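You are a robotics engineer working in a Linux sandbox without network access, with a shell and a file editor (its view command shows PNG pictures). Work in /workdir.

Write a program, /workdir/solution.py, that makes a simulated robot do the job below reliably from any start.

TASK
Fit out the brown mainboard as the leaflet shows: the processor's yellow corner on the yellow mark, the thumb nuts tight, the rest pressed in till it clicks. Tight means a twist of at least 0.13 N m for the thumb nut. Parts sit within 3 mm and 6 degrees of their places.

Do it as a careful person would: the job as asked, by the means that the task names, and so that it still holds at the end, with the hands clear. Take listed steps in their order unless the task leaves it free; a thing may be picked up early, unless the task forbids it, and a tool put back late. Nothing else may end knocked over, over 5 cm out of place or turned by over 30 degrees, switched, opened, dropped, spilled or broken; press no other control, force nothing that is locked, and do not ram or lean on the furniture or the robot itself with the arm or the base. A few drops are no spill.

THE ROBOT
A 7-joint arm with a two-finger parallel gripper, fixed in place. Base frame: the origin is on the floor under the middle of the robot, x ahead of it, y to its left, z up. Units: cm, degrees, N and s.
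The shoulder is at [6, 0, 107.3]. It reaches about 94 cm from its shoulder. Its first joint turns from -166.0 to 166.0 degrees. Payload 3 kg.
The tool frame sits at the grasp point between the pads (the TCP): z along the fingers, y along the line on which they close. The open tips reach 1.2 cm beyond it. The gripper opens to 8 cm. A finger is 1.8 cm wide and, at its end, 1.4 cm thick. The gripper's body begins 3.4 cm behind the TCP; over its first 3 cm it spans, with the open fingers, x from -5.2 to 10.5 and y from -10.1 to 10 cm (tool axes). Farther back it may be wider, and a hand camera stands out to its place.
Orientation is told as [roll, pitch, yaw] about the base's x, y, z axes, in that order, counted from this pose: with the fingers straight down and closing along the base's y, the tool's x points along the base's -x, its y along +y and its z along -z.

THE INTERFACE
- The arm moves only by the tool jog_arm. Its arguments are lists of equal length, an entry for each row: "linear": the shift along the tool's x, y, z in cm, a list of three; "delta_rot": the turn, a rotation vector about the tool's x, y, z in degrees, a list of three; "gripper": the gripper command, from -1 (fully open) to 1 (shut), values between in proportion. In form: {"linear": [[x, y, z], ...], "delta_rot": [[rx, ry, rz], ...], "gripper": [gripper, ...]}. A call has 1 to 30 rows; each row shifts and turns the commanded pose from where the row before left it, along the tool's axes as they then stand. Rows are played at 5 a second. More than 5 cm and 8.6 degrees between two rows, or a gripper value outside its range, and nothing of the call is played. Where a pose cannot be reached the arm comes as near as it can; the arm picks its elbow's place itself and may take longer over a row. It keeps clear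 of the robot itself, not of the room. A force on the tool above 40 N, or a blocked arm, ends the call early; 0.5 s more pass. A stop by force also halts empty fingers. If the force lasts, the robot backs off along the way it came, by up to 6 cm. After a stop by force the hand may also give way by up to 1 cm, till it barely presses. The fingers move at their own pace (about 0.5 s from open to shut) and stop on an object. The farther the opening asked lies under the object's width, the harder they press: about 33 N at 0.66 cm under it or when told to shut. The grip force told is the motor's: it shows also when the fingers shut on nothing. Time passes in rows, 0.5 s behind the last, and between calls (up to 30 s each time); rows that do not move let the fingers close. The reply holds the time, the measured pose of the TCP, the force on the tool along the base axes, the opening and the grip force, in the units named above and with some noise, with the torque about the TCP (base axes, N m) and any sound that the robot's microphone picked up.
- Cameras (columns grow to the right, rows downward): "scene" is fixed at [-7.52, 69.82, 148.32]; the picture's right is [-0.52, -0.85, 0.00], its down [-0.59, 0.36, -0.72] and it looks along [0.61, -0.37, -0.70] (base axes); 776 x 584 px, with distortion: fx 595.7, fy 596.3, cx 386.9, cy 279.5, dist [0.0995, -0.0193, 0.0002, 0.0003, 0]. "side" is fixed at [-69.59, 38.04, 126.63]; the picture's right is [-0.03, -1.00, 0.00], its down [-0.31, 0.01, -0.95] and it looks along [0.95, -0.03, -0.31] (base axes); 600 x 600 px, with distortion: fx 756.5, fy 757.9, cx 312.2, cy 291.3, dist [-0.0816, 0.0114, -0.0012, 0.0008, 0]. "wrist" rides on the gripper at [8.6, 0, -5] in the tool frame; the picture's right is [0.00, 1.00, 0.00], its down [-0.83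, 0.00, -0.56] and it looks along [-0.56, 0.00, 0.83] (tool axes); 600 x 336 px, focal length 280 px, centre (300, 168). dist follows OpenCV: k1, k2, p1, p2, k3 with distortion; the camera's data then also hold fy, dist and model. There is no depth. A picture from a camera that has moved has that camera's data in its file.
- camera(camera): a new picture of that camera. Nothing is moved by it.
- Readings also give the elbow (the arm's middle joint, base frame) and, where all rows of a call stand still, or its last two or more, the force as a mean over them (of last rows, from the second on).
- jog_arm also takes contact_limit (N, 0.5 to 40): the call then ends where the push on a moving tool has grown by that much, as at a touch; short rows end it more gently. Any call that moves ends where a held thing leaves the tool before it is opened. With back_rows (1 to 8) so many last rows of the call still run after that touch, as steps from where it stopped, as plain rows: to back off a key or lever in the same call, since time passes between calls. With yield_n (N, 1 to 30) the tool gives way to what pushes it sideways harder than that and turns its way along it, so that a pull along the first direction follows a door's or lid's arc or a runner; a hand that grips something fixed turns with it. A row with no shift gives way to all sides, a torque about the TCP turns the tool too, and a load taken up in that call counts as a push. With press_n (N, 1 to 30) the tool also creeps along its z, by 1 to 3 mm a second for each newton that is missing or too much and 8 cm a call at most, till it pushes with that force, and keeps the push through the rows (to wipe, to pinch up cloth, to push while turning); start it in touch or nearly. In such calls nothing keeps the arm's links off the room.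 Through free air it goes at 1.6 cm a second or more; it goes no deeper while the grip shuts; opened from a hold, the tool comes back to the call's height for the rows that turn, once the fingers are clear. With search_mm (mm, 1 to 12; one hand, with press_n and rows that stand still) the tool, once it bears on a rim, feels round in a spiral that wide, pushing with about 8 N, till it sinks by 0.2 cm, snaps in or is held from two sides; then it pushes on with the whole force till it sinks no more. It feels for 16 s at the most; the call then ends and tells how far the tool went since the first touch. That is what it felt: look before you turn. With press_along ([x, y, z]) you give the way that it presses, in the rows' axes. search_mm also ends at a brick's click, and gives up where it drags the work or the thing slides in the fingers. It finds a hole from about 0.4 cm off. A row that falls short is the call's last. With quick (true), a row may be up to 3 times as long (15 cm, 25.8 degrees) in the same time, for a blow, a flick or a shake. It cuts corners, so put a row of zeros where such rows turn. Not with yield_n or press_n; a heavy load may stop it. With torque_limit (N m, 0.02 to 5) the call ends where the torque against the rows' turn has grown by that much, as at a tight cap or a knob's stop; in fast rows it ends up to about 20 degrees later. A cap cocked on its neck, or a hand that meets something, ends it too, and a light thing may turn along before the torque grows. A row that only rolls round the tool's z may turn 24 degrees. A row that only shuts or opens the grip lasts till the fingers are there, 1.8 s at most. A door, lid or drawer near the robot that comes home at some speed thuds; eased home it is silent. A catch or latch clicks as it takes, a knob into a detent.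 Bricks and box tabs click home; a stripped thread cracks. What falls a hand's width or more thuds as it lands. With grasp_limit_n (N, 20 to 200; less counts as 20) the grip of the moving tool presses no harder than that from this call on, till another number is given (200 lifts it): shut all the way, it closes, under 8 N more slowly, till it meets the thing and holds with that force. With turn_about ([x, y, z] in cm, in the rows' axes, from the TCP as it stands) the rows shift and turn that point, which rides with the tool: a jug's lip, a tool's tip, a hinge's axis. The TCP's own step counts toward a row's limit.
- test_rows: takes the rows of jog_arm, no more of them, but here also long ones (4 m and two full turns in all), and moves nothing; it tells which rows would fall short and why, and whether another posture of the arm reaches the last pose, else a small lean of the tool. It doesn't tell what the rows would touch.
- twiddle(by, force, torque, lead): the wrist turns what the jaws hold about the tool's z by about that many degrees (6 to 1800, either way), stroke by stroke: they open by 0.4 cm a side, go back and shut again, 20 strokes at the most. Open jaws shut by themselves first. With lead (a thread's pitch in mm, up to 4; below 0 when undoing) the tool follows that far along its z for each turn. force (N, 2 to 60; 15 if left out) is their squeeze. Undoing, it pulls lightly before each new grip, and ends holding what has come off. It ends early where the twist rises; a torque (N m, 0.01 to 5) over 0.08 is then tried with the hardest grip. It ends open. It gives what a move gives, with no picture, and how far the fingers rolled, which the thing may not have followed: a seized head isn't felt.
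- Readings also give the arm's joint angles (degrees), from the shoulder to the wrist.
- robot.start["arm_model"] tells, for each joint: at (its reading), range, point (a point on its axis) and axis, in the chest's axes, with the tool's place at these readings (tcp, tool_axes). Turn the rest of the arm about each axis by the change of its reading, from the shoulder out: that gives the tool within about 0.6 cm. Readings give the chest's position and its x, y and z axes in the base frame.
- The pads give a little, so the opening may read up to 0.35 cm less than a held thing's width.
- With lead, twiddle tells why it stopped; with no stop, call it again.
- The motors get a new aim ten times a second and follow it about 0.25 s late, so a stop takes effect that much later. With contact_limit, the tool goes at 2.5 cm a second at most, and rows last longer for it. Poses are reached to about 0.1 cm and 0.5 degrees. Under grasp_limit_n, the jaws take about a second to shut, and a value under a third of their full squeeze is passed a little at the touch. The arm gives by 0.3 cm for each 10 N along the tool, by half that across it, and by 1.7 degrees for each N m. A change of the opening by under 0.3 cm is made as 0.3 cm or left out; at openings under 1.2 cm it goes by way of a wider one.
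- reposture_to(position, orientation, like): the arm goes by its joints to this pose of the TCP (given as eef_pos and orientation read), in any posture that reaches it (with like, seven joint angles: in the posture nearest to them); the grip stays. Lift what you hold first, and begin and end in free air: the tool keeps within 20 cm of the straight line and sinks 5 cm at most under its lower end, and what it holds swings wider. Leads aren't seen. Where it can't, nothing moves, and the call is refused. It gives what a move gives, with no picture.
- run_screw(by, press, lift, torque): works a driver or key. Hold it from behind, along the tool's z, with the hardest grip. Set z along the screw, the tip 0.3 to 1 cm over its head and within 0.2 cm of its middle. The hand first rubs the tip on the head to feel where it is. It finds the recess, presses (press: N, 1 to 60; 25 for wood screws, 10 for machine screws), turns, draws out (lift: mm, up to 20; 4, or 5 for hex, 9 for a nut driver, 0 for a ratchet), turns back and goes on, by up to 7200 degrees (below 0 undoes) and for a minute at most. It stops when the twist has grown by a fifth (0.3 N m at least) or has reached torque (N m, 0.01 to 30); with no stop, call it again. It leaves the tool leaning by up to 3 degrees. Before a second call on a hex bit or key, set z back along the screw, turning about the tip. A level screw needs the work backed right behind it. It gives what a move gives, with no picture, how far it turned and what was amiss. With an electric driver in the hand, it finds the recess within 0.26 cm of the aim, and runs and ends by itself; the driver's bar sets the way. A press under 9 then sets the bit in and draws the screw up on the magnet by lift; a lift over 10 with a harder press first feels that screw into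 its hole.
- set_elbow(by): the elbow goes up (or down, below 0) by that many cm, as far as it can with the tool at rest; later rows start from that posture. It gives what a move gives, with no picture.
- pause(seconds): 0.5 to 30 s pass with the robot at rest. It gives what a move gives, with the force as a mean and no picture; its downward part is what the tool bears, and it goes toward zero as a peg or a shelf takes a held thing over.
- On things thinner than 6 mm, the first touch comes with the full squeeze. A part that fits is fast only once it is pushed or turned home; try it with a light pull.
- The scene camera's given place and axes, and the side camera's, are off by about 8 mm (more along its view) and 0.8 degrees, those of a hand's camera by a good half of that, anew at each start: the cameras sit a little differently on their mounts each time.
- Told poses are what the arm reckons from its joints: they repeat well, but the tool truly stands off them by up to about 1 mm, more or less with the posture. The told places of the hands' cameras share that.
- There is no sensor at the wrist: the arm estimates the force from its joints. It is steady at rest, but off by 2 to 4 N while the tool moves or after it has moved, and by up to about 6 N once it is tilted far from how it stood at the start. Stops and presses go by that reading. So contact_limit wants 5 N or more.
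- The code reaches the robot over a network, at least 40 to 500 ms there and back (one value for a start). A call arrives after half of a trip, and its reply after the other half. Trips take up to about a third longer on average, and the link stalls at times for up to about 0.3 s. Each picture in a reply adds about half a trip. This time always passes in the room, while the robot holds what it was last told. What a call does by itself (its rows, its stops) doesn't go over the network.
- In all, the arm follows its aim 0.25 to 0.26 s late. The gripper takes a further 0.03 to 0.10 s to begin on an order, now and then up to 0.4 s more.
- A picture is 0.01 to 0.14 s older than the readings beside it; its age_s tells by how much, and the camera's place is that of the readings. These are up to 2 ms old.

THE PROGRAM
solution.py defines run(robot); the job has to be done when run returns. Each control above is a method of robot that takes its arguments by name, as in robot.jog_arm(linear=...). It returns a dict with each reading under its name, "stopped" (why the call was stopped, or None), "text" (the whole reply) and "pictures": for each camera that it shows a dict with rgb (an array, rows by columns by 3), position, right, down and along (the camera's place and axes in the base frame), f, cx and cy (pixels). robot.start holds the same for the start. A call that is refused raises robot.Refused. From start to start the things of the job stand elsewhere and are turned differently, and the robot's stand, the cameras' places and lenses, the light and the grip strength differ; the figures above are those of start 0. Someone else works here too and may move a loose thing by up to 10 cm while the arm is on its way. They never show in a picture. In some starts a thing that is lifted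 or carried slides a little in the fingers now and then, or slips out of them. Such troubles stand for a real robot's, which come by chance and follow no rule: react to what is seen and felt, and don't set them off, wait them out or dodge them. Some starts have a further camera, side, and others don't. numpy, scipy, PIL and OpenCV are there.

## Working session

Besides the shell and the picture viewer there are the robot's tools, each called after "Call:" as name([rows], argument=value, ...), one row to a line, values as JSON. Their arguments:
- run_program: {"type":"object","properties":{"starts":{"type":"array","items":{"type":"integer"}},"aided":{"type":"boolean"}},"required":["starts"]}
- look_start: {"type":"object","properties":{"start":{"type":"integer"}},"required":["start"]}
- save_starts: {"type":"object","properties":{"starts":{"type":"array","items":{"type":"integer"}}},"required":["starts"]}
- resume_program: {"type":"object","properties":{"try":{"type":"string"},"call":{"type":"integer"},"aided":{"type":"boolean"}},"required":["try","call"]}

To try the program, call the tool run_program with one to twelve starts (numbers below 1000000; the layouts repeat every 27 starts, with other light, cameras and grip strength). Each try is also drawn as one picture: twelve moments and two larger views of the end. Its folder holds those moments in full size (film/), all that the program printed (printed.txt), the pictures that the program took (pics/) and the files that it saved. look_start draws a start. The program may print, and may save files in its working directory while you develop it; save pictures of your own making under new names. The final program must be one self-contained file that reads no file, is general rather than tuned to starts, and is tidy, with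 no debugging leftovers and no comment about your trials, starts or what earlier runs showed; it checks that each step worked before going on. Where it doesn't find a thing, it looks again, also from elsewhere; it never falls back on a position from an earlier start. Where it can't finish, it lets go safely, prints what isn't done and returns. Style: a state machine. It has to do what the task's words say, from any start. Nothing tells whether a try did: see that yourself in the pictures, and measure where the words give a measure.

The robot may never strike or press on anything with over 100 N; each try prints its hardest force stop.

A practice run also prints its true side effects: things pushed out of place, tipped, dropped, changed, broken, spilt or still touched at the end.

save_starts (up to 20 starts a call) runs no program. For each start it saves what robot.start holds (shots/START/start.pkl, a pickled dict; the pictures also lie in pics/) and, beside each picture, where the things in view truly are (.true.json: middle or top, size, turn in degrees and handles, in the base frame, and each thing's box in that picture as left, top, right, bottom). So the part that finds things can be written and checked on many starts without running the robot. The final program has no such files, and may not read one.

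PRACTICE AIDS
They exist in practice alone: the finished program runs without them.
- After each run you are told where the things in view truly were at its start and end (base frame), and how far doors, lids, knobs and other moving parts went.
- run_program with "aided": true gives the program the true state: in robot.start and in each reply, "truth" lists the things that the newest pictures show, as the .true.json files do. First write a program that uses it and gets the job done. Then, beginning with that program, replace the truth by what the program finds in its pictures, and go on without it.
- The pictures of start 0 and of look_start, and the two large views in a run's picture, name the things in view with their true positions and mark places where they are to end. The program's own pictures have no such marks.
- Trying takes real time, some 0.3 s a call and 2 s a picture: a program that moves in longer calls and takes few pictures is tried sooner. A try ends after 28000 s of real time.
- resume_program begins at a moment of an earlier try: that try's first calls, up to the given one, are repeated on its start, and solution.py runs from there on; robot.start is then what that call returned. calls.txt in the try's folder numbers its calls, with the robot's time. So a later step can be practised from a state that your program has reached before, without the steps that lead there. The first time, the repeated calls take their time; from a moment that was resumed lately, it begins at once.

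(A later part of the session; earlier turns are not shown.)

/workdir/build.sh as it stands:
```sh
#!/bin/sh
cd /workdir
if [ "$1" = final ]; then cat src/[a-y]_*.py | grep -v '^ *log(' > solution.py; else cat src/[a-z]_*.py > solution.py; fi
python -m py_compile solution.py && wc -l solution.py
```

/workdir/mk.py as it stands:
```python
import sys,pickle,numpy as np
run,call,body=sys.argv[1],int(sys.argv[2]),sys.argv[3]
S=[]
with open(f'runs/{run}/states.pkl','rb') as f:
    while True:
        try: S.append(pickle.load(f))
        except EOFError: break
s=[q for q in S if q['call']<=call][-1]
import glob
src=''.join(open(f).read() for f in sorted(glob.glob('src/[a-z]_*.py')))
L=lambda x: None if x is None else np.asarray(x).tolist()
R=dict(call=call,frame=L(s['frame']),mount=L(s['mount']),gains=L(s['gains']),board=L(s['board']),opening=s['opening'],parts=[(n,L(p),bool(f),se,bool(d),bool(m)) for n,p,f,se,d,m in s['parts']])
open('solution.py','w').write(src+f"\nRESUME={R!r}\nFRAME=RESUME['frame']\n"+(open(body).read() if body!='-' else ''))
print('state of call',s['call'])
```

```bash
cd /workdir && cat src/g_job.py | sed -n 380,720p; cat src/z_dev.py
```

```text
            return place
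        return pose(place[:3, 3], turn(swing(planned[:3, :3] @ axis, place[:3, :3] @ axis)) @ planned[:3, :3])

    def take(self):
        """Takes the part and lifts it."""
        arm, part, move = self.arm, self.part, self.move
        if self.descend(move.tool, self.way):
            if part.lying:
                arm.shift(-0.4 * Z, 0.1, contact_limit=TOUCH)   # its edge is thin, so the tips feel for the ground
            arm.set_fingers(0.0)
            log("shut", arm.width, move.width, arm.force, inverse(move.tool) @ arm.tool)
            if max(0.1, move.width - NARROWER) < arm.width < move.width + 0.45 + np.hypot(*move.skew) / 25:
                grasp = inverse(move.start) @ askew(arm.tool, *np.negative(move.skew))
                self.grasp = grasp @ pose(Y * (inverse(grasp) @ move.grasp)[1, 3])
                part.seat, self.jams = None, 0
                return self.lift
            if arm.width < 0.1 and part.kind is CELL and not part.lying:
                part.mistaken = part.pose                       # an empty holder looks much like it
            arm.set_fingers(openings(move.width, move.skew)[0])
        log("missed", inverse(move.tool) @ arm.tool, arm.force)
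        part.failed.append(move.tool)
        arm.shift(self.way)
        return self.setback(self.search)

    def lift(self):
        """Lifts the part, unless it won't come."""
        arm, part, move = self.arm, self.part, self.move
        arm.ease()
        if part.kind is MEMORY and part.flat and move.skew[0]:
            self.draw_out()
        top = shifted(arm.tool, 2.5 * Z)
        if arm.move(top, 0.3, contact_limit=PULL):
            self.work_loose(top)
        log("lifted", inverse(top) @ arm.tool, arm.force, arm.width)
        if arm.width < 0.1:
            return self.dropped
        if gap(arm.tool, top)[0] < 1.5:
            return self.carry
        self.let_go(move.start)
        part.failed.append(move.tool)
        part.setbacks += PATIENCE // 2
        return self.setback(self.search)

    def work_loose(self, top):
        """Keeps up a steady pull on a part that is wedged, for as long as it comes, up to the height of a pose."""
        arm, heights = self.arm, [-np.inf] * 5
        for _ in range(100):
            if arm.width < 0.1 or arm.tool[2, 3] > top[2, 3] or heights[-1] < heights[-5] + 0.08:
                break
            if arm.force[2] > -STEADY:
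                arm.shift(np.r_[SIDE_GIVE * arm.force[:2], 0.12])
            else:
                arm.call("pause", seconds=15)
                heights.append(arm.tool[2, 3])
                log("pulled", (arm.tool - top)[:3, 3], arm.force, arm.width)

    def draw_out(self):
        """Raises a stick over its holder's end stop, and draws it lengthwise out of the far cheeks. Held askew it
        binds there, so the hand gives way sideways, and squares up as far as its reach allows."""
        arm, move = self.arm, self.move
        start, twist = arm.tool, move.skew[0]
        along, across = move.start[:3, :2].T * np.sign(move.grasp[0, 3])
        for _ in range(24):
            gone = (arm.tool - start)[:3, 3]
            if gone @ along > 2.5 or arm.width < 0.1 or abs(arm.force[2]) > PULL:
                break
            step = 0.2 * Z if gone[2] < 1.2 else 0.4 * along
            aim = shifted(arm.tool, step + 1.2 * SIDE_GIVE * across * (arm.force @ across))
            undone = np.sign(twist) * np.clip(5 * arm.spare_reach(aim) + 0.8, 0, min(abs(twist), 2))
            arm.move(askew(aim, -undone, 0))
            twist -= undone
            log("drawn", gone, twist, arm.force, arm.width)

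    def carry(self):
        """Brings the part over its goal, and measures both there."""
        arm, part, move = self.arm, self.part, self.move
        entry = part.kind.entry if move.role == "seat" else 0.0
        arrived = self.travel(shifted(move.end, Z * (entry + 1.5)) @ self.grasp)
        view = arm.look()
        planned = arm.tool @ inverse(self.grasp)
        if not self.check_grasp(view):
            return self.dropped
        self.grasp = inverse(self.true_to(arm.tool @ inverse(self.grasp), planned)) @ arm.tool
        if not arrived:
            self.jams += 1
            arm.shift(2 * Z)
            return self.setback(self.carry if self.jams < 2 else self.take_back)
        distance, angle = gap(arm.tool @ inverse(self.grasp), planned)
        if distance > 0.5 or angle > 5:
            if self.hand_fits():
                return self.setback(self.carry)
            if part.kind.rests:
                return self.setback(self.take_back)
            self.grasp = move.grasp     # its slot will turn it back in the fingers
        if not self.check_fins(view) and move.role == "seat":
            return self.setback(self.take_back)
        if move.role != "seat":
            return self.stand_up if move.role == "prop" and part.kind is CELL else self.set_down
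        seat = self.seat_at(move.end)
        twin = inverse(self.board @ pose(seat)) @ move.end
        board = self.board_in(view, arm.tool @ inverse(self.grasp))
        if board is None:
            return self.setback(self.take_back)
        move.end = board @ pose(seat) @ part.kind.nearest(np.eye(4), twin)
        return self.insert

    def seat_at(self, place):
        return min(self.part.kind.seats, key=lambda seat: np.linalg.norm(apply(self.board, seat) - place[:3, 3]))

    def hand_fits(self):
        """Whether the hand can bring the part to its goal as it holds it now."""
        tools, obstacles = (self.move.end @ self.grasp)[None], self.obstacles(self.others)
        room = least_room(HAND_BOXES + finger_boxes(self.arm.width, self.arm.width + 0.7), tools, obstacles, 1)
        return room[0] > -0.1 and np.isfinite(arm_cost(self.arm, tools, obstacles)[0])

    def take_back(self):
        """Turns the move into one that puts the part down again."""
        self.part.failed.append(self.move.end @ self.move.grasp)
        self.move.end = Planner(self.arm, self.part, self.others, self.board).put_down(self.grasp, self.move.width)
        self.move.role = "start"
        return self.carry

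    def dropped(self):
        """The fingers are empty: the part is to be looked for under them."""
        self.clue, self.grasp = self.arm.tool[:3, 3], None
        return self.setback(self.search)

    def height(self):
        """How far the held part is above its goal."""
        return (self.arm.tool @ inverse(self.grasp) - self.move.end)[2, 3]

    def lower(self, entry):
        """Lowers the part towards its goal till it meets something."""
        tool = self.move.end @ self.grasp
        for height in (entry + 0.8, entry + 0.4, entry + 0.15, entry - 0.15, -0.35):
            if self.arm.move(shifted(tool, Z * height), 0.2 if height < entry else 1.0, contact_limit=TOUCH):
                break
        log("lowered", inverse(self.move.end) @ self.arm.tool @ inverse(self.grasp), self.arm.force, self.arm.clicked)

    def set_down(self):
        """Stands the part on the mat, and sees how it has come to rest."""
        part, move = self.part, self.move
        self.lower(0.0)
        if self.arm.width < 0.1:
            return self.dropped
        lying = part.lying
        self.let_go(move.end)
        part.moved_aside, part.mistaken = True, None
        if lying:
            part.pose, self.clue = None, move.end[:3, 3]
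            return self.setback(self.search)
        views = [self.arm.look()]
        found = self.note(Search(part.kind, views, self.ruled_out()).confirm(move.end, True), views, False)
        if move.role == "start":
            return self.refind_board
        return self.choose if found else self.search

    def stand_up(self):
        """Swivels the cell between the pads by pressing its lower rim against a block, till it hangs straight down."""
        arm, move = self.arm, self.move
        slanted = move.end @ self.grasp
        back = unit(slanted[:3, 2] * [1, 1, 0])
        place = pose(move.end[:3, 3], turn(Z * (heading(back) + 90)))
        upright = pose(place[:3, 3], turn(swing(slanted[:3, 2], -Z))) @ shifted(slanted, -place[:3, 3])
        for tool in (shifted(slanted, 1.2 * back + 1.5 * Z), shifted(slanted, 1.2 * back - 0.1 * Z), slanted, upright):
            arm.move(tool, 0.3, contact_limit=2 * TOUCH)
            log("swivel", inverse(tool) @ arm.tool, arm.force, arm.width)
        self.grasp, move.role = inverse(place) @ upright, "spot"
        arm.shift(0.5 * back + Z, 0.3)
        for yaw in (0, 180):
            move.end = pose(CELL.holders[0] + 0.2 * Z, turn(Z * yaw))
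            if self.hand_fits():
                break
        return self.carry

    def insert(self):
        """Sets the part into its seat, and presses it home if it is of those that click."""
        arm, kind = self.arm, self.part.kind
        arm.clicked = False
        self.lower(kind.entry)
        arm.push(PROBING if kind in SLOTTED else GENTLE)
        for offset in NUDGES if kind in SLOTTED else ():
            if self.caught():
                self.nudge(self.move.end[:3, :3] @ offset)
        if self.jams and self.caught():
            arm.play([arm.tool] * 30, press_n=10, search_mm=2 + self.jams, press_along=(-arm.tool[2, :3]).tolist())
            log("felt", arm.reply["text"][-200:], self.height())
        astride = kind in SLOTTED and self.caught()             # a firm push may tip it over then
        if kind is CELL:
            self.roll_home()
        elif kind not in LAID and (self.jams or not astride):
            arm.push(FIRM)
        log("pushed", inverse(self.move.end) @ arm.tool @ inverse(self.grasp), arm.force, arm.clicked)
        if arm.width < 0.1:
            return self.dropped
        down = not astride and self.height() < (LAID | SLOTTED).get(kind, 0.3)
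        if arm.clicked or down or self.jams and not kind.rests:
            return self.release
        self.jams += 1
        arm.ease()
        arm.shift(Z * (kind.entry + 1.5 - self.height()), 0.8)
        return self.setback(self.carry if self.jams < 3 else self.take_back)

    def caught(self):
        """Whether the held part has stopped on the rim of its seat."""
        arm, kind = self.arm, self.part.kind
        return not arm.clicked and arm.width > 0.1 and self.height() > (LAID | SLOTTED).get(kind, kind.entry - 0.2)

    def roll_home(self):
        """Pushes the cell. If it is down in its slot and hasn't clicked, rolls it there, stroke by stroke."""
        arm = self.arm
        arm.push(SOFT)
        tools = self.move.end @ about(Y, np.arange(-40, 41, 5)[:, None]) @ self.grasp
        room = least_room(HAND_BOXES + finger_boxes(arm.width, 1.3), tools, self.obstacles(self.others), 1)
        tools = tools[(room > 0.03) & arm.solve(tools)[1]][:10]
        for _ in range(ROLLS if len(tools) and self.height() < 0.3 else 0):
            if arm.clicked or arm.width < 0.1:
                break
            arm.ease()
            arm.set_fingers(1.3)
            arm.move(tools[0])
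            arm.set_fingers(0.0)
            arm.play(list(tools), contact_limit=SOFT)
            self.grasp = inverse(self.move.end) @ tools[-1]
            arm.push(SOFT)
            log("rolled", len(tools), self.height(), arm.force, arm.width, arm.clicked)

    def nudge(self, offset):
        """Feels for the slot again a little off the aim."""
        arm = self.arm
        arm.ease()
        aim = shifted(self.move.end @ self.grasp, offset + Z * (self.height() + 0.25))
        for _ in range(2):
            arm.move(aim, 0.15, contact_limit=TOUCH + 3)
        log("nudged", offset, inverse(self.move.end) @ arm.tool @ inverse(self.grasp), arm.force)
        arm.push(PROBING)

    def release(self):
        """Lets go of the part on its seat, and checks by sight that it sits there."""
        arm, part, move = self.arm, self.part, self.move
        part.seat = self.seat_at(move.end)
        self.let_go(shifted(move.end, Z * 0.54 * (part.kind is NUT)))
        if arm.clicked and part.kind not in LAID:
            part.done = True
            return self.choose
        if not self.sits(arm.look()):
            self.clue = part.pose[:3, 3]
            return self.setback(self.search)
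        if part.kind is NUT:
            return self.tighten
        part.done = part.kind in LAID
        return self.choose if part.done else self.press

    def sits(self, view):
        """Whether a view shows the part on its seat. Its pose is set to what is seen."""
        part = self.part
        board = self.board_in(view, part.pose)
        seat = part.kind.nearest((self.board if board is None else board) @ pose(part.seat), part.pose)
        fit = max((fit_edges(part.kind.shape, part.pose, [view], [0.2, 0.2, 0.1, 2, 2, 3], reaches=(reach, 4, 2),
                             blockers=boxes_of(self.others)) for reach in (4, 10)), key=lambda fit: fit.support)
        log("sits", fit, seat, view=view, shape=part.kind.shape)
        part.pose = self.true_to(fit.pose, seat)
        off, angle = (part.pose - seat)[:3, 3], gap(part.pose, seat)[1]
        down = off[2] < LAID.get(part.kind, 0.5) + 0.1
        return fit.support > 0.35 and np.hypot(*off[:2]) < 0.25 and down and angle < 5

    def press(self):
        """Presses a part that hasn't clicked yet with the tips of the shut fingers."""
        arm, part = self.arm, self.part
        self.clue = part.pose[:3, 3]
        tool = upright_over(arm, apply(part.pose, part.kind.push) + TIP * Z, 0.0, self.obstacles(self.others))
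        arm.opening = 0.0
        if tool is not None and self.travel(shifted(tool, 2.5 * Z)):
            arm.move(shifted(tool, -0.4 * Z), 0.3, contact_limit=TOUCH)
            arm.push(FIRM + 4)
            log("pressed", inverse(tool) @ arm.tool, arm.force, arm.clicked)
            arm.ease()
            arm.shift(HOVER * Z)
        if not arm.clicked:
            return self.setback(self.search)
        part.pose, part.done = part.kind.nearest(self.board @ pose(part.seat), part.pose), True
        return self.choose

    def tighten(self):
        """Runs the nut down its stud with long strokes of the wrist, and tries its twist."""
        arm, part = self.arm, self.part
        seat = apply(self.board, part.seat)
        self.clue, arm.opening = seat, 2.7
        middle = heading(seat - arm.shoulder) - (arm.kinematics.low[6] + arm.kinematics.high[6]) / 2 - 90
        tool = pose([*part.pose[:2, 3], 5.3], tool_axes(middle + 120))
        if not (self.travel(shifted(tool, 3 * Z)) and self.descend(tool, 3 * Z)):
            arm.shift(HOVER * Z)
            return self.setback(self.search)
        for _ in range(STROKES):
            rolls = np.r_[0, 0, np.arange(1, 11), [10] * 3, np.arange(9, -1, -1)] * 23.9
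            stopped = arm.play([tool @ about(Z, roll) for roll in rolls], [2.7] + [0.0] * 13 + [2.7] * 11)
            if stopped:
                break
        arm.move(tool @ about(Z, 120))
        tight = False
        for torque in TORQUES:
            if not tight:
                tight = "torque asked for" in (arm.call("twiddle", by=900, lead=0.8, torque=torque, force=40) or "")
        log("twiddle", tight, arm.reply["text"][-110:])
        arm.set_fingers(2.7)
        arm.shift(HOVER * Z)
        part.pose = pose(seat)
        part.done = self.sits(arm.look()) and tight
        return self.choose if part.done else self.setback(self.search)

    # States: the end

    def finish(self):
        self.arm.shift(12 * Z)
        print("The board is fitted out.")

    def give_up(self):
        """Puts down what is held, takes the hand away, and tells what is left."""
        if self.grasp is not None:
            self.take_back()
            if not self.travel(shifted(self.move.end, 1.5 * Z) @ self.grasp):
                self.go_home()
            self.arm.shift(Z * (TABLE - self.arm.tool[2, 3]), 0.4, contact_limit=TOUCH)
            self.let_go(self.arm.tool @ inverse(self.grasp))
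        self.arm.shift(10 * Z)
        print("Not done:", ", ".join(part.kind.name for part in self.parts if not part.done))


def run(robot):
    Job(robot).run()


# ---- development only ----
import pickle, time, traceback
np.set_printoptions(suppress=True, precision=2, linewidth=200)
DEV = dict(n=0, robot=None, t0=time.time(), job=None)
def fmt(a):
    if isinstance(a, Fit): return f"[sup {a.support:.2f} n {a.count} at {a.pose[:3,3]}]"
    if isinstance(a, Sighting): return f"[sup {a.support:.2f} col {a.colour:.2f} m {a.merit:.2f} {'flat' if a.flat else 'FREE'} {'' if a.sure else 'UNSURE'} at {a.pose[:3,3].round(1)} up {a.pose[2,:3].round(1)}]"
    if isinstance(a, Move):
        if not np.isfinite(a.cost): return 'NONE'
        f=lambda t:f"lean {angle_between(t[:3,2],-Z):.0f} yaw {(split_axes(t[:3,:3])[1]-90+180)%360-180:.0f}"
        return f"cost {a.cost:.1f} skew {a.skew} w {a.width:.1f} at {a.grasp[:3,3]} {f(a.tool)} -> {a.role} {a.end[:3,3].round(1)} {f(a.end@a.grasp)}"
    if isinstance(a, np.ndarray) and a.shape == (4, 4): return f"{a[:3,3]}r{rotvec(a[:3,:3]).round(1)}"
    if isinstance(a, float): return f"{a:.2f}"
    return str(a).replace('\n',' | ')
def overlay(shape,place,view,half=None,size=440,reach=2,blockers=None,gamma=.7):
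    c=view.project(apply(place,shape.corners)); c=np.clip(c,-20,view.size+20); mid=(c.min(0)+c.max(0))/2
    half=half or max((c.max(0)-c.min(0))*[1,4/3])/2*1.15+25
    sc=size/(2*half); A=np.array([[sc,0,size/2-sc*mid[0]],[0,sc,size*3/8-sc*mid[1]]])
    im=cv2.warpAffine((255*np.clip(view.image/200,0,1)**gamma).astype(np.uint8)[:,:,::-1],A,(size,size*3//4),flags=cv2.INTER_CUBIC)
    k,px,n,off,sco=trace_edges(shape,place,view,reach,blockers)
    good=(sco*np.exp(-.5*(off/.5)**2)).sum(1)>.12
    for p,g in zip(px@A[:,:2].T+A[:,2],good): cv2.circle(im,(int(p[0]*16),int(p[1]*16)),18,(0,255,0) if g else (0,0,255),-1,cv2.LINE_AA,4)
    return im
def log(*a, view=None, shape=None):
    a=list(a)
    if len(a)>2 and isinstance(a[1],(Fit,Sighting)) and isinstance(a[2],np.ndarray) and a[2].shape==(4,4):
        d=pose(a[1].pose[:3,3]-a[2][:3,3],a[1].pose[:3,:3]@a[2][:3,:3].T); a[2]='d '+fmt(d)
    r=DEV['robot']; tag=''
    if isinstance(view,list):
        view=[v for v in view if v.inside(v.project(a[1].pose[:3,3]))]; view=min(view,key=lambda v:np.linalg.norm(v.eye-a[1].pose[:3,3]),default=None)
        a.insert(2,DEV['job'].part.kind.name)
    if view is not None:
        DEV['n']+=1; tag=f"#{DEV['n']}"
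        im=overlay(shape,a[1].pose,view); cv2.putText(im,f"{tag} {a[0]} {a[1].support:.2f}",(4,16),0,.55,(0,255,255),1,cv2.LINE_AA)
        cv2.imwrite(f"o{DEV['n']:03d}.jpg",im)
    if r is None: print(*map(fmt,a)); return
    with open('log.txt','a') as f: print(f"{r.calls} t{r.clock:.0f}",tag,*map(fmt,a),file=f)
    if a[0]=='==' and a[1] in('choose','give_up','finish'):
        j=DEV['job']
        with open('states.pkl','ab') as f: pickle.dump(dict(call=r.calls,frame=j.arm.frame,mount=j.arm.mount,gains=j.arm.gains,board=j.board,opening=j.arm.opening,
            parts=[(p.kind.name,p.pose,p.flat,p.seat,p.done,p.moved_aside) for p in j.parts]),f)
class Spy:
    def __init__(s,r): s.r=r; s.start=r.start; s.Refused=r.Refused; s.calls=0; s.clock=0
    def __getattr__(s,name):
        def f(**k):
            try: o=getattr(s.r,name)(**k)
            except s.Refused as e: log('REFUSED',name,str(e)[:200]); raise
            s.calls+=1; s.clock=o.get('clock',s.clock)
            with open('replies.txt','a') as g: print(s.calls,name,{q:(v if q not in('linear','delta_rot','gripper') else len(v)) for q,v in k.items()},o['text'].replace('\n',' | ')[:1100],file=g)
            for line in o['text'].split('\n'):
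                if line.startswith('heard') and line!='heard: snap' or line.startswith('stopped') and 'as much as was asked' not in line: log('!!',line[:160])
            if name=='camera' and k['camera']=='wrist':
                d=dict(o['pictures']['wrist']); d.pop('rgb'); o2=DEV['job'].arm.reply; d.update(call=s.calls,width=o2['grip_width'],eef=o2['eef_pos'],ori=o2['orientation'])
                with open('cams.pkl','ab') as g: pickle.dump(d,g)
            return o
        return f
def run(robot):
    DEV['robot']=Spy(robot); DEV['job']=job=Job(DEV['robot'])
    try:
        if 'RESUME' in globals():
            R=RESUME; K={k.name:k for st in STEPS for k in st}; a=job.arm; A=lambda x:None if x is None else np.array(x)
            a.frame,a.mount,a.gains,job.board,a.opening=A(R['frame']),A(R['mount']),A(R['gains']),A(R['board']),R['opening']
            job.parts=[Part(K[n],A(p),flat=f,seat=s,done=d,moved_aside=m) for n,p,f,s,d,m in R['parts']]; DEV['robot'].calls=R['call']
            job.find_board=job.choose
        job.run()
    except Exception: print(traceback.format_exc())
    print('real',round(time.time()-DEV['t0']),'setbacks',[(p.kind.name,p.setbacks) for p in job.parts if p.setbacks])
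```

```bash
cd /workdir && python mk.py 045_start87 499 - && grep -n "== choose" runs/045_start87/log.txt | tail -12; sed -n '/^452 /,$p' runs/045_start87/log.txt | cut -c1-200 | head -50
```

```text
state of call 499
232:344 t812  == choose orange fan
248:369 t851  == choose memory stick
264:391 t887  == choose memory stick
280:417 t929  == choose graphics card
294:436 t978  == choose network card
307:452 t1014  == choose network card
328:499 t1093  == choose network card
331:499 t1093  == choose network card
334:499 t1093  == choose network card
337:499 t1093  == choose network card
340:499 t1093  == choose network card
343:499 t1093  == choose network card
452 t1014  == choose network card
452 t1014  plan network card cost 7.6 skew (0, 0) w 5.0 at [-0.92  0.45  0.82] lean 30 yaw -150 -> seat [-11.3   7.5   2.8] lean 60 yaw 90
452 t1014  == approach network card
454 t1022 #84 hover [sup 0.69 col 0.07 m 1.36 flat  at [-37.    5.   -0.8] up [-1. -0.  0.]] d [0.03 0.04 0.02]r[ 0.  -0.  -0.1]
454 t1022  hover2 [sup 0.69 col 0.35 m 1.91 flat  at [-37.    5.   -0.9] up [-1. -0.  0.]] d [0.02 0.   0.01]r[ 0.1 -0.1 -0.2]
454 t1022  == take network card
458 t1030  shut 4.89 5.01 [ 0.92 -1.34  1.2 ] [ 0.09 -0.03 -0.03]r[-0.5  0.1  0.2]
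458 t1030  == lift network card
459 t1033  lifted [-0.01  0.    0.06]r[0. 0. 0.] [-0.07 -1.63  0.1 ] 4.89
459 t1033  == carry network card
461 t1038 #85 in hand [sup 0.58 n 202 at [-11.29   7.44   5.07]] d [-0.02  0.02 -0.  ]r[-0.  -0.   0.3] 4.89
461 t1038 #86 board [sup 0.83 n 434 at [ 0.09 -0.12 -0.05]] d [-0.07  0.05 -0.05]r[ 0.  -0.  -0.2] 0.83 0.83
461 t1038  == insert network card
466 t1045  lowered [-0.12 -0.01  0.67]r[ 0.1  0.  -0.1] [ 1.27 -0.28  2.7 ] False
483 t1063  pushed [-0.77 -0.18 -1.37]r[ 0.2 -0.7  0.3] [-1.62 -1.49 15.4 ] False
483 t1063  == release network card
488 t1068 #87 board [sup 0.68 n 311 at [ 0.23 -0.13 -0.05]] d [ 0.06  0.04 -0.05]r[ 0.  -0.  -0.1] 0.68 0.70
488 t1068 #88 sits [sup 0.16 n 310 at [-11.33   7.58   2.79]] d [-0.13  0.06 -0.01]r[-0.2 -0.2  0.9]
488 t1068  == search network card
495 t1084 #89 sight [sup 0.76 col 0.38 m 1.60 FREE  at [-14.    6.4   0.9] up [-0.   0.1 -1. ]] network card
499 t1093 #90 sight [sup 0.76 col 0.40 m 1.83 FREE  at [-14.    6.4   1. ] up [-0.   0.1 -1. ]] network card
499 t1093  == choose network card
499 t1093  plan network card NONE
499 t1093  == make_room network card
499 t1093  == choose network card
499 t1093  plan network card NONE
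499 t1093  == make_room network card
499 t1093  == choose network card
499 t1093  plan network card NONE
499 t1093  == make_room network card
499 t1093  == choose network card
499 t1093  plan network card NONE
499 t1093  == make_room network card
499 t1093  == choose network card
499 t1093  plan network card NONE
499 t1093  == make_room network card
499 t1093  == choose network card
499 t1093  plan network card NONE
499 t1093  == give_up network card
```

Call:
resume_program(try="045_start87", call=499)

```text
start 87: the program ran to its end; ended at 1245 s after 61 calls; force stops 0; side effects: none; picture: runs/046_start87/film.png
truly, at the start (base frame, cm): processor middle [60.1, 8.5, 74.4], turned -45.0 degrees; finned cooler middle [69.3, 12.8, 75.0], turned -45.0 degrees; thumb nut middle [64.3, 3.6, 75.3], turned -45.0 degrees; thumb nut middle [74.4, 21.7, 75.3], turned 73.0 degrees; thumb nut middle [64.8, -3.7, 75.3], turned 104.0 degrees; thumb nut middle [90.1, 15.2, 75.3], turned -55.0 degrees; orange fan middle [77.8, 4.3, 74.1], turned -45.0 degrees; memory stick middle [81.2, 14.0, 75.2], turned -45.0 degrees; memory stick middle [84.0, 16.9, 75.2], turned -45.0 degrees; graphics card middle [40.3, 42.9, 76.8], turned -45.0 degrees; network card middle [30.2, 57.4, 74.1], turned -142.0 degrees; blue drive middle [42.0, 57.7, 74.0], turned 62.0 degrees; square heat sink middle [26.4, 46.2, 74.1], turned -174.0 degrees; narrow heat sink middle [31.2, 50.1, 74.4], turned 61.0 degrees; coin cell middle [30.7, 37.1, 74.4], turned -45.0 degrees; brown mainboard middle [54.1, 28.0, 75.7], turned -45.0 degrees
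truly, at the end (base frame, cm): processor middle [59.1, 25.7, 75.5], turned -46.0 degrees; finned cooler middle [59.1, 25.8, 77.3], turned -46.0 degrees; thumb nut middle [53.6, 25.8, 78.1], turned -68.0 degrees; thumb nut middle [59.1, 20.2, 78.1], turned 48.0 degrees; thumb nut middle [64.7, 25.7, 78.1], turned 78.0 degrees; thumb nut middle [59.2, 31.3, 78.1], turned -13.0 degrees; orange fan middle [59.1, 25.8, 79.0], turned -45.0 degrees; memory stick middle [51.0, 18.9, 76.9], turned -45.0 degrees; memory stick middle [52.9, 20.7, 76.8], turned -46.0 degrees; graphics card middle [52.0, 34.4, 78.4], turned -45.0 degrees; network card middle [51.5, 41.2, 77.8], turned -45.0 degrees; blue drive middle [54.6, 31.6, 75.6], turned -46.0 degrees; square heat sink middle [42.8, 29.0, 75.7], turned 134.0 degrees; narrow heat sink middle [63.4, 21.5, 76.0], turned -46.0 degrees; coin cell middle [45.4, 25.5, 76.0], turned -46.0 degrees; brown mainboard middle [54.1, 27.8, 75.7], turned -46.0 degrees
The board is fitted out.
real 2237 setbacks [('network card', 1)]
```

```bash
cd /workdir && cut -c1-200 runs/046_start87/log.txt | head -70; python mk.py 045_start87 452 -
```

```text
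499 t0  == choose 
499 t0  == examine network card
503 t1099 #1 sight [sup 0.73 col 0.43 m 1.66 FREE  at [-14.    6.3   1. ] up [-0.   0.1 -1. ]] network card
503 t1099  == choose network card
503 t1099  plan network card NONE
503 t1099  == make_room network card
503 t1099  == relocate network card
503 t1099  plan network card cost 22.9 skew (0, 0) w 5.9 at [ 0.65 -0.01 -1.37] lean 8 yaw 114 -> spot [-27.  11.   1.] lean 8 yaw 30
503 t1099  == approach network card
505 t1132 #2 hover [sup 0.70 col 0.45 m 1.49 FREE  at [-14.    6.3   1. ] up [-0.   0.1 -1. ]] d [-0.03  0.02 -0.  ]r[ 0.1 -0.2 -0.4]
505 t1132  hover2 [sup 0.70 col 0.44 m 1.73 FREE  at [-14.    6.3   1. ] up [ 0.   0.1 -1. ]] d [-0.01  0.02  0.01]r[-0.   0.  -0.2]
505 t1132  == take network card
509 t1142  shut 5.82 5.92 [-0.42  0.57  0.5 ] [ 0.03 -0.02  0.04]r[-0.1  0.1 -0.1]
509 t1142  == lift network card
510 t1144  lifted [0.04 0.07 0.02]r[ 0. -0.  0.] [-1.27  0.42 -0.8 ] 5.82
510 t1144  == carry network card
512 t1149 #3 in hand [sup 0.67 n 244 at [-27.02  11.08   2.53]] d [ 0.01  0.01 -0.01]r[-0.  -0.2  0. ] 5.82
512 t1149  == set_down network card
517 t1155  lowered [-0.   -0.02 -0.02]r[ 0.2 -0.5  0.2] [ 0.21 -0.35  2.  ] False
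520 t1158  == choose network card
520 t1158  plan network card cost 19.7 skew (0, 0) w 1.0 at [ 0.27 -1.72 -0.03] lean 49 yaw 120 -> spot [-37.   11.    1.4] lean 45 yaw 120
520 t1158  == approach network card
522 t1172 #4 hover [sup 0.75 col 0.47 m 1.40 flat  at [-27.1  11.    1. ] up [ 0.   0.1 -1. ]] d [-0.03 -0.01 -0.01]r[ 0.2  0.2 -0.3]
522 t1172  hover2 [sup 0.69 col 0.44 m 1.74 flat  at [-27.  11.   1.] up [ 0.   0.1 -1. ]] d [-0.01  0.   -0.02]r[ 0.4  0.2 -0.2]
522 t1172  == take network card
526 t1180  shut 0.90 0.96 [-1.34  1.2   0.3 ] [ 0.05  0.   -0.01]r[ 0.3  0.  -0. ]
526 t1180  == lift network card
527 t1182  lifted [ 0.02 -0.03  0.02]r[-0.1  0.   0.1] [ 0.28 -0.14 -0.  ] 0.90
527 t1182  == carry network card
529 t1187 #5 in hand [sup 0.79 n 157 at [-36.97  10.99   2.71]] d [-0.01  0.03 -0.07]r[ 0.2  0.2 -0.3] 0.90
529 t1187  == set_down network card
534 t1194  lowered [ 0.03  0.06 -0.04]r[ 0.1 -0.  -0.1] [-0.28  0.14  4.6 ] False
537 t1196  == choose network card
537 t1196  plan network card cost 9.3 skew (0, 0) w 1.0 at [ 0.27 -0.8   2.08] lean 60 yaw 119 -> seat [-11.3   7.5   2.8] lean 30 yaw -0
537 t1196  == approach network card
539 t1210 #6 hover [sup 0.86 col 0.38 m 1.56 flat  at [-37.1  11.    1.3] up [ 0. -1.  0.]] d [-0.13 -0.07  0.01]r[0.1 0.  0.8]
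539 t1210  hover2 [sup 0.83 col 0.37 m 1.89 flat  at [-37.   11.    1.3] up [ 0. -1.  0.]] d [-0.11 -0.08 -0.02]r[-0.  -0.   0.4]
539 t1210  == take network card
543 t1218  shut 0.90 0.96 [-0.85  2.4   0.9 ] [ 0.05 -0.    0.05]r[ 0.1  0.  -0.2]
543 t1218  == lift network card
544 t1221  lifted [-0.06 -0.01 -0.05]r[ 0. -0. -0.] [-2.48  0.78  0.7 ] 0.90
544 t1221  == carry network card
546 t1226 #7 in hand [sup 0.92 n 167 at [-11.2    7.34   5.27]] d [ 0.06 -0.05 -0.04]r[-0.  -0.6 -0.4] 0.90
546 t1226 #8 board [sup 0.84 n 142 at [ 0.16 -0.15 -0.04]] d [-0.01  0.02 -0.04]r[-0. -0. -0.] 0.84 0.86
546 t1226  == insert network card
551 t1233  lowered [-0.01  0.    0.02]r[ 0.  -0.   0.1] [-1.91  0.07  2.3 ] False
555 t1237  pushed [ 0.03 -0.04 -0.06]r[0.1 0.2 0. ] [ 1.2   1.48 12.4 ] True
555 t1237  == release network card
559 t1243  == choose network card
559 t1243  == finish network card
state of call 452
```

Call:
resume_program(try="045_start87", call=452)

```text
start 87: the program ran to its end; ended at 1054 s after 21 calls; force stops 0; side effects: none; picture: runs/047_start87/film.png
truly, at the start (base frame, cm): processor middle [60.1, 8.5, 74.4], turned -45.0 degrees; finned cooler middle [69.3, 12.8, 75.0], turned -45.0 degrees; thumb nut middle [64.3, 3.6, 75.3], turned -45.0 degrees; thumb nut middle [74.4, 21.7, 75.3], turned 73.0 degrees; thumb nut middle [64.8, -3.7, 75.3], turned 104.0 degrees; thumb nut middle [90.1, 15.2, 75.3], turned -55.0 degrees; orange fan middle [77.8, 4.3, 74.1], turned -45.0 degrees; memory stick middle [81.2, 14.0, 75.2], turned -45.0 degrees; memory stick middle [84.0, 16.9, 75.2], turned -45.0 degrees; graphics card middle [40.3, 42.9, 76.8], turned -45.0 degrees; network card middle [30.2, 57.4, 74.1], turned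 -142.0 degrees; blue drive middle [42.0, 57.7, 74.0], turned 62.0 degrees; square heat sink middle [26.4, 46.2, 74.1], turned -174.0 degrees; narrow heat sink middle [31.2, 50.1, 74.4], turned 61.0 degrees; coin cell middle [30.7, 37.1, 74.4], turned -45.0 degrees; brown mainboard middle [54.1, 28.0, 75.7], turned -45.0 degrees
truly, at the end (base frame, cm): processor middle [59.1, 25.7, 75.5], turned -46.0 degrees; finned cooler middle [59.1, 25.8, 77.3], turned -46.0 degrees; thumb nut middle [53.6, 25.8, 78.1], turned -68.0 degrees; thumb nut middle [59.1, 20.2, 78.1], turned 48.0 degrees; thumb nut middle [64.7, 25.7, 78.1], turned 78.0 degrees; thumb nut middle [59.2, 31.3, 78.1], turned -13.0 degrees; orange fan middle [59.1, 25.8, 79.0], turned -45.0 degrees; memory stick middle [51.0, 18.9, 76.9], turned -45.0 degrees; memory stick middle [52.9, 20.7, 76.8], turned -46.0 degrees; graphics card middle [52.0, 34.4, 78.4], turned -45.0 degrees; network card middle [51.5, 41.2, 77.8], turned -45.0 degrees; blue drive middle [54.5, 31.6, 75.6], turned -46.0 degrees; square heat sink middle [42.8, 29.0, 75.7], turned 134.0 degrees; narrow heat sink middle [63.3, 21.5, 76.0], turned -46.0 degrees; coin cell middle [45.4, 25.5, 76.0], turned -46.0 degrees; brown mainboard middle [54.1, 27.8, 75.7], turned -46.0 degrees
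The board is fitted out.
real 1622 setbacks []
```

```bash
cd /workdir; cut -c1-200 runs/047_start87/log.txt | head -40
```

```text
452 t0  == choose 
452 t0  plan network card cost 7.6 skew (0, 0) w 5.0 at [-0.92  0.45  0.82] lean 30 yaw -150 -> seat [-11.3   7.5   2.8] lean 60 yaw 90
452 t0  == approach network card
454 t1022 #1 hover [sup 0.72 col 0.11 m 1.41 flat  at [-37.    5.   -0.9] up [-1.  0.  0.]] d [ 0.02  0.03 -0.  ]r[ 0. -0. -0.]
454 t1022  hover2 [sup 0.72 col 0.11 m 1.53 flat  at [-37.    5.   -0.9] up [-1.  0.  0.]] d [ 0.02  0.03 -0.  ]r[ 0. -0. -0.]
454 t1022  == take network card
458 t1029  shut 4.89 5.01 [-0.28 -1.27 -0.1 ] [ 0.04 -0.01 -0.04]r[ 0.2  0.3 -0.1]
458 t1029  == lift network card
459 t1032  lifted [-0.06  0.09 -0.  ]r[ 0.1 -0.  -0. ] [-0.07  0.21 -0.3 ] 4.89
459 t1032  == carry network card
461 t1037 #2 in hand [sup 0.72 n 196 at [-11.08   7.45   5.32]] d [ 0.22  0.04 -0.  ]r[-0.1 -3.9  1.4] 4.89
461 t1037 #3 board [sup 0.82 n 472 at [ 0.1  -0.14 -0.05]] d [-0.07  0.04 -0.05]r[ 0.   0.  -0.2] 0.82 0.83
461 t1037  == insert network card
466 t1045  lowered [-0.01  0.05 -0.06]r[ 0.  -0.2 -0.2] [1.13 0.42 3.8 ] False
469 t1048  pushed [ 0.02  0.04 -0.15]r[-0.  -0.3 -0.3] [ 1.28 -3.68 13.  ] True
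469 t1048  == release network card
472 t1052  == choose network card
472 t1052  == finish network card
```

```bash
cd /workdir && cat src/a_geom.py src/b_arm.py
```

```text
"""Fit out the mainboard as its leaflet shows.

Lengths are in cm and angles in degrees. A pose is a 4 x 4 matrix. Unless said otherwise, places are
in the board's frame: origin in the middle of the board's top face, y towards its ports, z up.
"""
import dataclasses
import functools
import itertools
import re
from dataclasses import dataclass, field

import cv2
import numpy as np
from scipy.spatial import ConvexHull
from scipy.spatial.distance import cdist
from scipy.spatial.transform import Rotation

cv2.setNumThreads(1)
RANDOM = np.random.default_rng(0)

# ---------------------------------------------------------------------------------------------
# Geometry
# ---------------------------------------------------------------------------------------------

X, Y, Z = np.eye(3)
DOWN = np.diag([-1.0, 1.0, -1.0])       # the tool's axes at orientation [0, 0, 0]
CUBE = Rotation.create_group("O").as_matrix()   # the turns that leave a cube as it is


def unit(v):
    return v / np.maximum(np.linalg.norm(v, axis=-1, keepdims=True), 1e-9)


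def turn(vector):
    """The rotation matrix (or matrices) of a rotation vector in degrees."""
    return Rotation.from_rotvec(np.asarray(vector, float), degrees=True).as_matrix()


def rotvec(matrix):
    return Rotation.from_matrix(matrix).as_rotvec(degrees=True)


def pose(place=(0, 0, 0), axes=np.eye(3)):
    place, axes = np.asarray(place, float), np.asarray(axes, float)
    out = np.zeros(np.broadcast_shapes(place.shape[:-1], axes.shape[:-2]) + (4, 4))
    out[..., :3, :3], out[..., :3, 3], out[..., 3, 3] = axes, place, 1
    return out


def inverse(t):
    return np.linalg.inv(t)


def apply(t, points):
    return np.asarray(points, float) @ t[:3, :3].T + t[:3, 3]


def shifted(t, by):
    return pose(t[..., :3, 3] + by, t[..., :3, :3])


def angle_between(a, b):
    return np.degrees(np.arccos(np.clip(np.sum(unit(a) * unit(b), axis=-1), -1, 1)))


def gap(a, b):
    """The distance and the angle between two poses."""
    return np.linalg.norm(a[:3, 3] - b[:3, 3]), np.linalg.norm(rotvec(a[:3, :3].T @ b[:3, :3]))


def swing(a, b):
    """The shortest turn that takes direction a to direction b, as a rotation vector."""
    return unit(np.cross(a, b)) * angle_between(a, b)[..., None]


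def heading(v):
    return np.degrees(np.arctan2(v[..., 1], v[..., 0]))


def tool_axes(yaw, tilt=0.0):
    """Fingers down and the camera on the -y side, tilted so as to raise the camera, then turned."""
    return turn(Z * (yaw + 90)) @ turn(Y * tilt) @ DOWN


@dataclass
class Boxes:
    """A set of oriented boxes: their poses and half sizes."""
    poses: np.ndarray
    halves: np.ndarray

    @staticmethod
    def of(spans):
        """From rows of (x0, x1, y0, y1, z0, z1)."""
        spans = np.array(spans, float).reshape(-1, 3, 2)
        return Boxes(pose(spans.mean(2)), np.abs(spans[..., 1] - spans[..., 0]) / 2)

    def at(self, t):
        """The boxes moved by one pose, or by each of several."""
        moved = (t.reshape(-1, 1, 4, 4) @ self.poses).reshape(-1, 4, 4)
        return Boxes(moved, np.tile(self.halves, (len(moved) // max(len(self.halves), 1), 1)))

    def __add__(self, other):
        return Boxes(np.concatenate([self.poses, other.poses]), np.concatenate([self.halves, other.halves]))

    def corners(self):
        signs = np.array(list(itertools.product((-1, 1), repeat=3)))
        local = self.halves[:, None] * signs
        return (local @ self.poses[:, :3, :3].transpose(0, 2, 1) + self.poses[:, None, :3, 3]).reshape(-1, 3)

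    def grown(self, by):
        return Boxes(self.poses, np.maximum(self.halves + by, 1e-3))

    def cast(self, origin, rays):
        """For each ray, how many of its lengths away it first meets a box."""
        axes = self.poses[:, :3, :3]
        start = ((origin - self.poses[:, None, :3, 3]) @ axes).astype(np.float32)
        slope = (rays.reshape(-1, 3) @ axes + 1e-9).astype(np.float32)
        middle, half = -start / slope, self.halves[:, None].astype(np.float32) / np.abs(slope)
        near, far = (middle - half).max(2), (middle + half).min(2)
        return np.where((near < far) & (far > 0), near, np.inf).min(0, initial=np.inf).reshape(rays.shape[:-1])

    def room(self, other, most=3.0):
        """For each box, its distance to the other boxes by separating axes; below 0 they overlap."""
        out = np.full(len(self.halves), float(most))
        reach_a, reach_b = ((np.abs(b.poses[:, :3, :3]) @ b.halves[..., None])[..., 0] for b in (self, other))
        apart = np.abs(self.poses[:, None, :3, 3] - other.poses[None, :, :3, 3]) - reach_a[:, None] - reach_b
        i, j = np.nonzero(apart.max(2) < most)
        if len(i):
            a, b = (t[:, :3, :3].transpose(0, 2, 1) for t in (self.poses[i], other.poses[j]))
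            crossed = np.cross(a[:, :, None], b[:, None]).reshape(-1, 9, 3)
            axes = unit(np.concatenate([a, b, crossed], 1))
            between = np.abs(axes @ (self.poses[i, :3, 3] - other.poses[j, :3, 3])[..., None])
            for rows, half in ((a, self.halves[i]), (b, other.halves[j])):
                between = between - np.abs(axes @ rows.transpose(0, 2, 1)) @ half[..., None]
            between = np.where(np.linalg.norm(axes, axis=2) > 0.99, between[..., 0], -np.inf)
            np.minimum.at(out, i, between.max(1))
        return out


# ---------------------------------------------------------------------------------------------
# The arm
# ---------------------------------------------------------------------------------------------

CAMERA_MOUNT = pose([8.62, 0.0, -5.04], np.array([[0, 1, 0], [-0.8268, 0, -0.5626], [-0.5626, 0, 0.8268]]).T)
FULL_OPENING = 8.0
TIP = 1.2                               # how far the finger tips reach beyond the TCP
SHORT = "out of reach"                  # how a reply tells that a row fell short
GENTLE = 4.0                            # the push that shows how deep a part goes by itself, in N
SIDE_GIVE, AXIAL_GIVE = 0.012, 0.022    # a little less than the arm gives for each newton


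def finger_boxes(opening, widest=0.0):
    """The fingers at an opening, or all that they sweep between it and a wider one."""
    near, far = opening / 2, max(opening, widest) / 2
    return Boxes.of([(-w, w, side * (near + a), side * (far + b), z0, z1) for side in (1, -1)
                     for w, a, b, z0, z1 in ((0.9, 0, 1.4, -0.7, TIP), (1.0, 0.8, 2.0, -1.7, -0.7),
                                             (1.1, 1.2, 2.65, -3.4, -1.7))])


HAND_BOXES = Boxes.of([
    (-2.1, 2.1, -10.2, 10.2, -5.5, -3.4), (-2.7, 2.7, -10.2, 10.2, -10.5, -5.5),      # body
    (-5.25, -2.7, -2.5, 2.5, -8.0, -4.1), (2.7, 8.0, -0.7, 0.7, -9.8, -6.4),          # back block, stalk
    (-4.5, 4.5, -9.0, 4.5, -15.0, -10.5), (-5.0, 5.0, -5.0, 5.0, -27.0, -15.0),       # flange, wrist
]) + Boxes.of([(-1.3, 1.3, -1.3, 1.3, -2.4, 0.0)]).at(CAMERA_MOUNT)


class Kinematics:
    """Inverse kinematics from the arm's model, for many poses at once (base frame)."""

    def __init__(self, start):
        model = start["arm_model"]
        chest = pose(start["chest position"], np.array(start["chest axes"]).T)
        self.at = np.array(model["at"], float)
        self.low, self.high = np.array(model["range"], float).T + [[5], [-5]]
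        self.low[3] = 36.0              # straighter than this, the elbow gains no reach
        self.points = apply(chest, model["point"])
        self.axes = unit(np.array(model["axis"]) @ chest[:3, :3].T)
        self.tool = chest @ pose(model["tcp"], turn(rotvec(np.array(model["tool_axes"]).T)))
        self.shoulder = self.points[0]
        self.wrist = apply(inverse(self.tool), self.points[5])      # in the tool's frame
        self.span = np.linalg.norm(self.forward(self.low[None])[1][0, 5] - self.shoulder)

    def forward(self, joints):
        """The tool's poses, and each joint's point and axis."""
        t = np.tile(np.eye(4), (len(joints), 1, 1))
        points, axes = [], []
        for k, (point, axis) in enumerate(zip(self.points, self.axes)):
            points.append(t[:, :3, :3] @ point + t[:, :3, 3])
            axes.append(t[:, :3, :3] @ axis)
            r = turn((joints[:, k] - self.at[k])[:, None] * axis)
            t = t @ pose(point - r @ point, r)
        return t @ self.tool, np.stack(points, 1), np.stack(axes, 1)

    def solve(self, tools):
        """Joint angles with the elbow up, whether they reach the poses, and the joints' points."""
        azimuth = heading(tools[:, :3, 3] - self.shoulder)
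        roll = (azimuth - split_axes(tools[:, :3, :3])[1] + 225) % 360 - 225
        joints = np.tile([0, 30.0, 0, 100, 0, 50, 0], (len(tools), 1))
        joints[:, 0], joints[:, 6] = azimuth, roll
        for step in range(22):
            reached, points, axes = self.forward(joints)
            error = np.c_[tools[:, :3, 3] - reached[:, :3, 3],
                          20 * np.radians(rotvec(tools[:, :3, :3] @ reached[:, :3, :3].transpose(0, 2, 1)))]
            jacobian = np.concatenate([np.cross(axes, reached[:, None, :3, 3] - points), 20 * axes], 2)
            jacobian = jacobian * np.array([1, 1, 0.5, 1, 1, 1, 1])[:, None]
            square = jacobian.transpose(0, 2, 1) @ jacobian + np.eye(6) * (20.0 if step < 4 else 0.5)
            change = np.degrees(jacobian @ np.linalg.solve(square, error[..., None]))[..., 0]
            change *= [1, 1, 0.5, 1, 1, 1, 1] / np.maximum(1, np.abs(change).max(1, keepdims=True) / 25)
            joints = np.clip(joints + change, self.low, self.high)
        return joints, np.linalg.norm(error, axis=1) < 0.1, points


def split_axes(axes):
    """Tool axes as a lean from straight down (rotation vector) that follows a yaw."""
    lean = swing(np.broadcast_to(-Z, axes[..., 2].shape), axes[..., 2])
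    upright = np.swapaxes(turn(lean), -1, -2) @ axes
    return lean, heading(-upright[..., 0])


class Arm:
    """Moves the tool to poses in the board's frame and keeps the latest readings. Every move is counted
    from the measured pose, so that it also makes up for what the move before it missed."""

    def __init__(self, robot):
        self.robot = robot
        self.kinematics = Kinematics(robot.start)
        self.frame = np.eye(4)          # the board's frame in the base frame
        self.mount = np.eye(4)          # the true wrist camera in the told one
        self.gains = np.ones(3)         # its white balance
        self.bias = np.zeros(3)         # what the TCP's reading lacks against the camera's
        self.opening = FULL_OPENING
        self.reply = robot.start
        self.clicked = False            # a part has been heard to click in, and not to pop out, since this was cleared

    @property
    def tool(self):
        axes = Rotation.from_euler("xyz", self.reply["orientation"], degrees=True).as_matrix() @ DOWN
        return inverse(self.frame) @ pose(np.array(self.reply["eef_pos"]) + self.bias, axes)

    @property
    def shoulder(self):
        return apply(inverse(self.frame), self.kinematics.shoulder)

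    @property
    def width(self):
        return self.reply["grip_width"]

    @property
    def force(self):
        return np.array(self.reply["contact_force"]) @ self.frame[:3, :3]

    def call(self, name, **arguments):
        """Returns why the call was stopped or refused, or None."""
        try:
            self.reply = getattr(self.robot, name)(**arguments)
        except self.robot.Refused as refusal:
            return f"refused: {refusal}"
        for sound in re.findall("snap|click|pop", " ".join(re.findall("heard:.*", self.reply["text"]))):
            self.clicked = sound != "pop"
        return self.reply["stopped"] or (SHORT if SHORT in self.reply["text"] else None)

    def solve(self, tools):
        joints, reached, points = self.kinematics.solve(self.frame @ tools.reshape(-1, 4, 4))
        return joints, reached, apply(inverse(self.frame), points)

    def spare_reach(self, tools):
        """How much farther from the shoulder the wrist could be at these poses."""
        wrist, to_shoulder = self.kinematics.wrist, self.shoulder - tools[..., :3, 3]
        along = np.sum(to_shoulder * tools[..., :3, 2], -1)
        beside = np.sqrt(np.sum(to_shoulder ** 2, -1) - along ** 2)
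        return self.kinematics.span - np.hypot(along - wrist[2], beside - np.hypot(*wrist[:2]))

    def line(self, start, end, step=4.5, angle=8.0):
        """Poses from start to end, turning the way that the last joint's range allows."""
        ends = np.array([start, end])
        lean, yaw = split_axes(ends[:, :3, :3])
        if gap(start, end)[1] < 20 and np.linalg.norm((start - end)[:2, 3]) < 8:
            yaw[1] = yaw[0] + (yaw[1] - yaw[0] + 180) % 360 - 180
        else:
            azimuth = heading(ends[:, :3, 3] - self.shoulder)
            azimuth[1] = azimuth[0] + (azimuth[1] - azimuth[0] + 180) % 360 - 180
            rolls = self.solve(ends)[0][:, 6]
            if gap(start, self.tool)[1] < 1:
                rolls[0] = self.reply["joint angles"][6]
            yaw += 360 * np.round((azimuth - rolls - yaw) / 360)
        turned = 1.12 * np.hypot(np.linalg.norm(lean[1] - lean[0]), yaw[1] - yaw[0])
        count = max(1, int(np.ceil(max(gap(start, end)[0] / step, turned / angle) - 1e-6)))
        s = np.arange(1, count + 1)[:, None] / count
        axes = turn(lean[0] + s * (lean[1] - lean[0])) @ turn(Z * (yaw[0] + s * (yaw[1] - yaw[0]))) @ DOWN
        return list(pose(start[:3, 3] + s * (end[:3, 3] - start[:3, 3]), axes))

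    def play(self, poses, openings=None, **options):
        """Runs through the poses, one a row. Returns why the arm stopped early, or None."""
        poses = np.array([self.tool] + poses)
        steps = inverse(poses[:-1]) @ poses[1:]
        commands = np.clip(1 - 2 * np.array(openings or [self.opening] * len(steps)) / FULL_OPENING, -1, 1)
        for rows in np.split(np.arange(len(steps)), range(30, len(steps), 30)):
            stopped = self.call("jog_arm", linear=steps[rows, :3, 3].round(5).tolist(), gripper=commands[rows].tolist(),
                                delta_rot=rotvec(steps[rows, :3, :3]).round(4).tolist(), **options)
            if stopped:
                return stopped
        return None

    def move(self, end, step=4.5, **options):
        return self.play(self.line(self.tool, end, step) + [end], **options)

    def shift(self, by, step=4.5, **options):
        return self.move(shifted(self.tool, by), step, **options)

    def unwind(self, home):
        """Raises the tool to the height of a pose, and goes there by the joints, into the arm's plain posture."""
        for _ in range(8):
            if self.tool[2, 3] < home[2, 3] - 1:
                self.shift(Z * (home - self.tool)[2, 3])
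        if self.tool[2, 3] > home[2, 3] - 8:
            aim = self.frame @ home
            angles = Rotation.from_matrix(aim[:3, :3] @ DOWN.T).as_euler("xyz", degrees=True)
            self.call("reposture_to", position=aim[:3, 3].tolist(), orientation=angles.tolist(),
                      like=self.solve(home)[0][0].tolist())

    def set_fingers(self, opening):
        self.opening = opening
        return self.play([self.tool] * 2)

    def push(self, most):
        """Presses straight down in small steps, giving way sideways, up to a force; after a click only gently."""
        for _ in range(16):
            missing = (GENTLE if self.clicked else most) - self.force[2]
            step = np.r_[SIDE_GIVE * self.force[:2], -np.clip(0.02 * (missing + 3), 0.08, 0.25)]
            if missing < 0 or self.shift(step) not in (None, SHORT):
                break

    def ease(self):
        """Takes the load off the tool, so that it doesn't spring when it lets go."""
        for _ in range(4):
            if np.linalg.norm(self.force) > 6:
                self.shift(self.force * [SIDE_GIVE, SIDE_GIVE, AXIAL_GIVE])

    def look(self):
        """The wrist camera's view. Its told place is finer than the TCP's reading, and sets that right."""
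        data = self.robot.camera(camera="wrist")["pictures"]["wrist"]
        self.bias = (told_pose(data) @ inverse(CAMERA_MOUNT))[:3, 3] - self.reply["eef_pos"]
        camera = inverse(self.frame) @ told_pose(data) @ self.mount
        return View(data, camera, self.gains, finger_boxes(self.width).grown(0.1).at(self.tool))


def told_pose(data):
    return pose(data["position"], turn(rotvec(np.array([data["right"], data["down"], data["along"]]).T)))
```

```bash
cd /workdir && ./build.sh && cp -r src src_v47 && (time OMP_NUM_THREADS=1 timeout 550 python fake.py 3 jam=network > /tmp/fake3.txt 2>&1); tail -5 /tmp/fake3.txt | cut -c1-300; grep -n "nudged\|felt\|Traceback" /tmp/fake3.txt log.txt 2>/dev/null | cut -c1-160 | head -20
```

```text
2338 solution.py
The board is fitted out.
real 145 setbacks []
3 clock 700 unseated [] unused []
real	2m26.392s
user	2m16.856s
sys	0m2.722s
```

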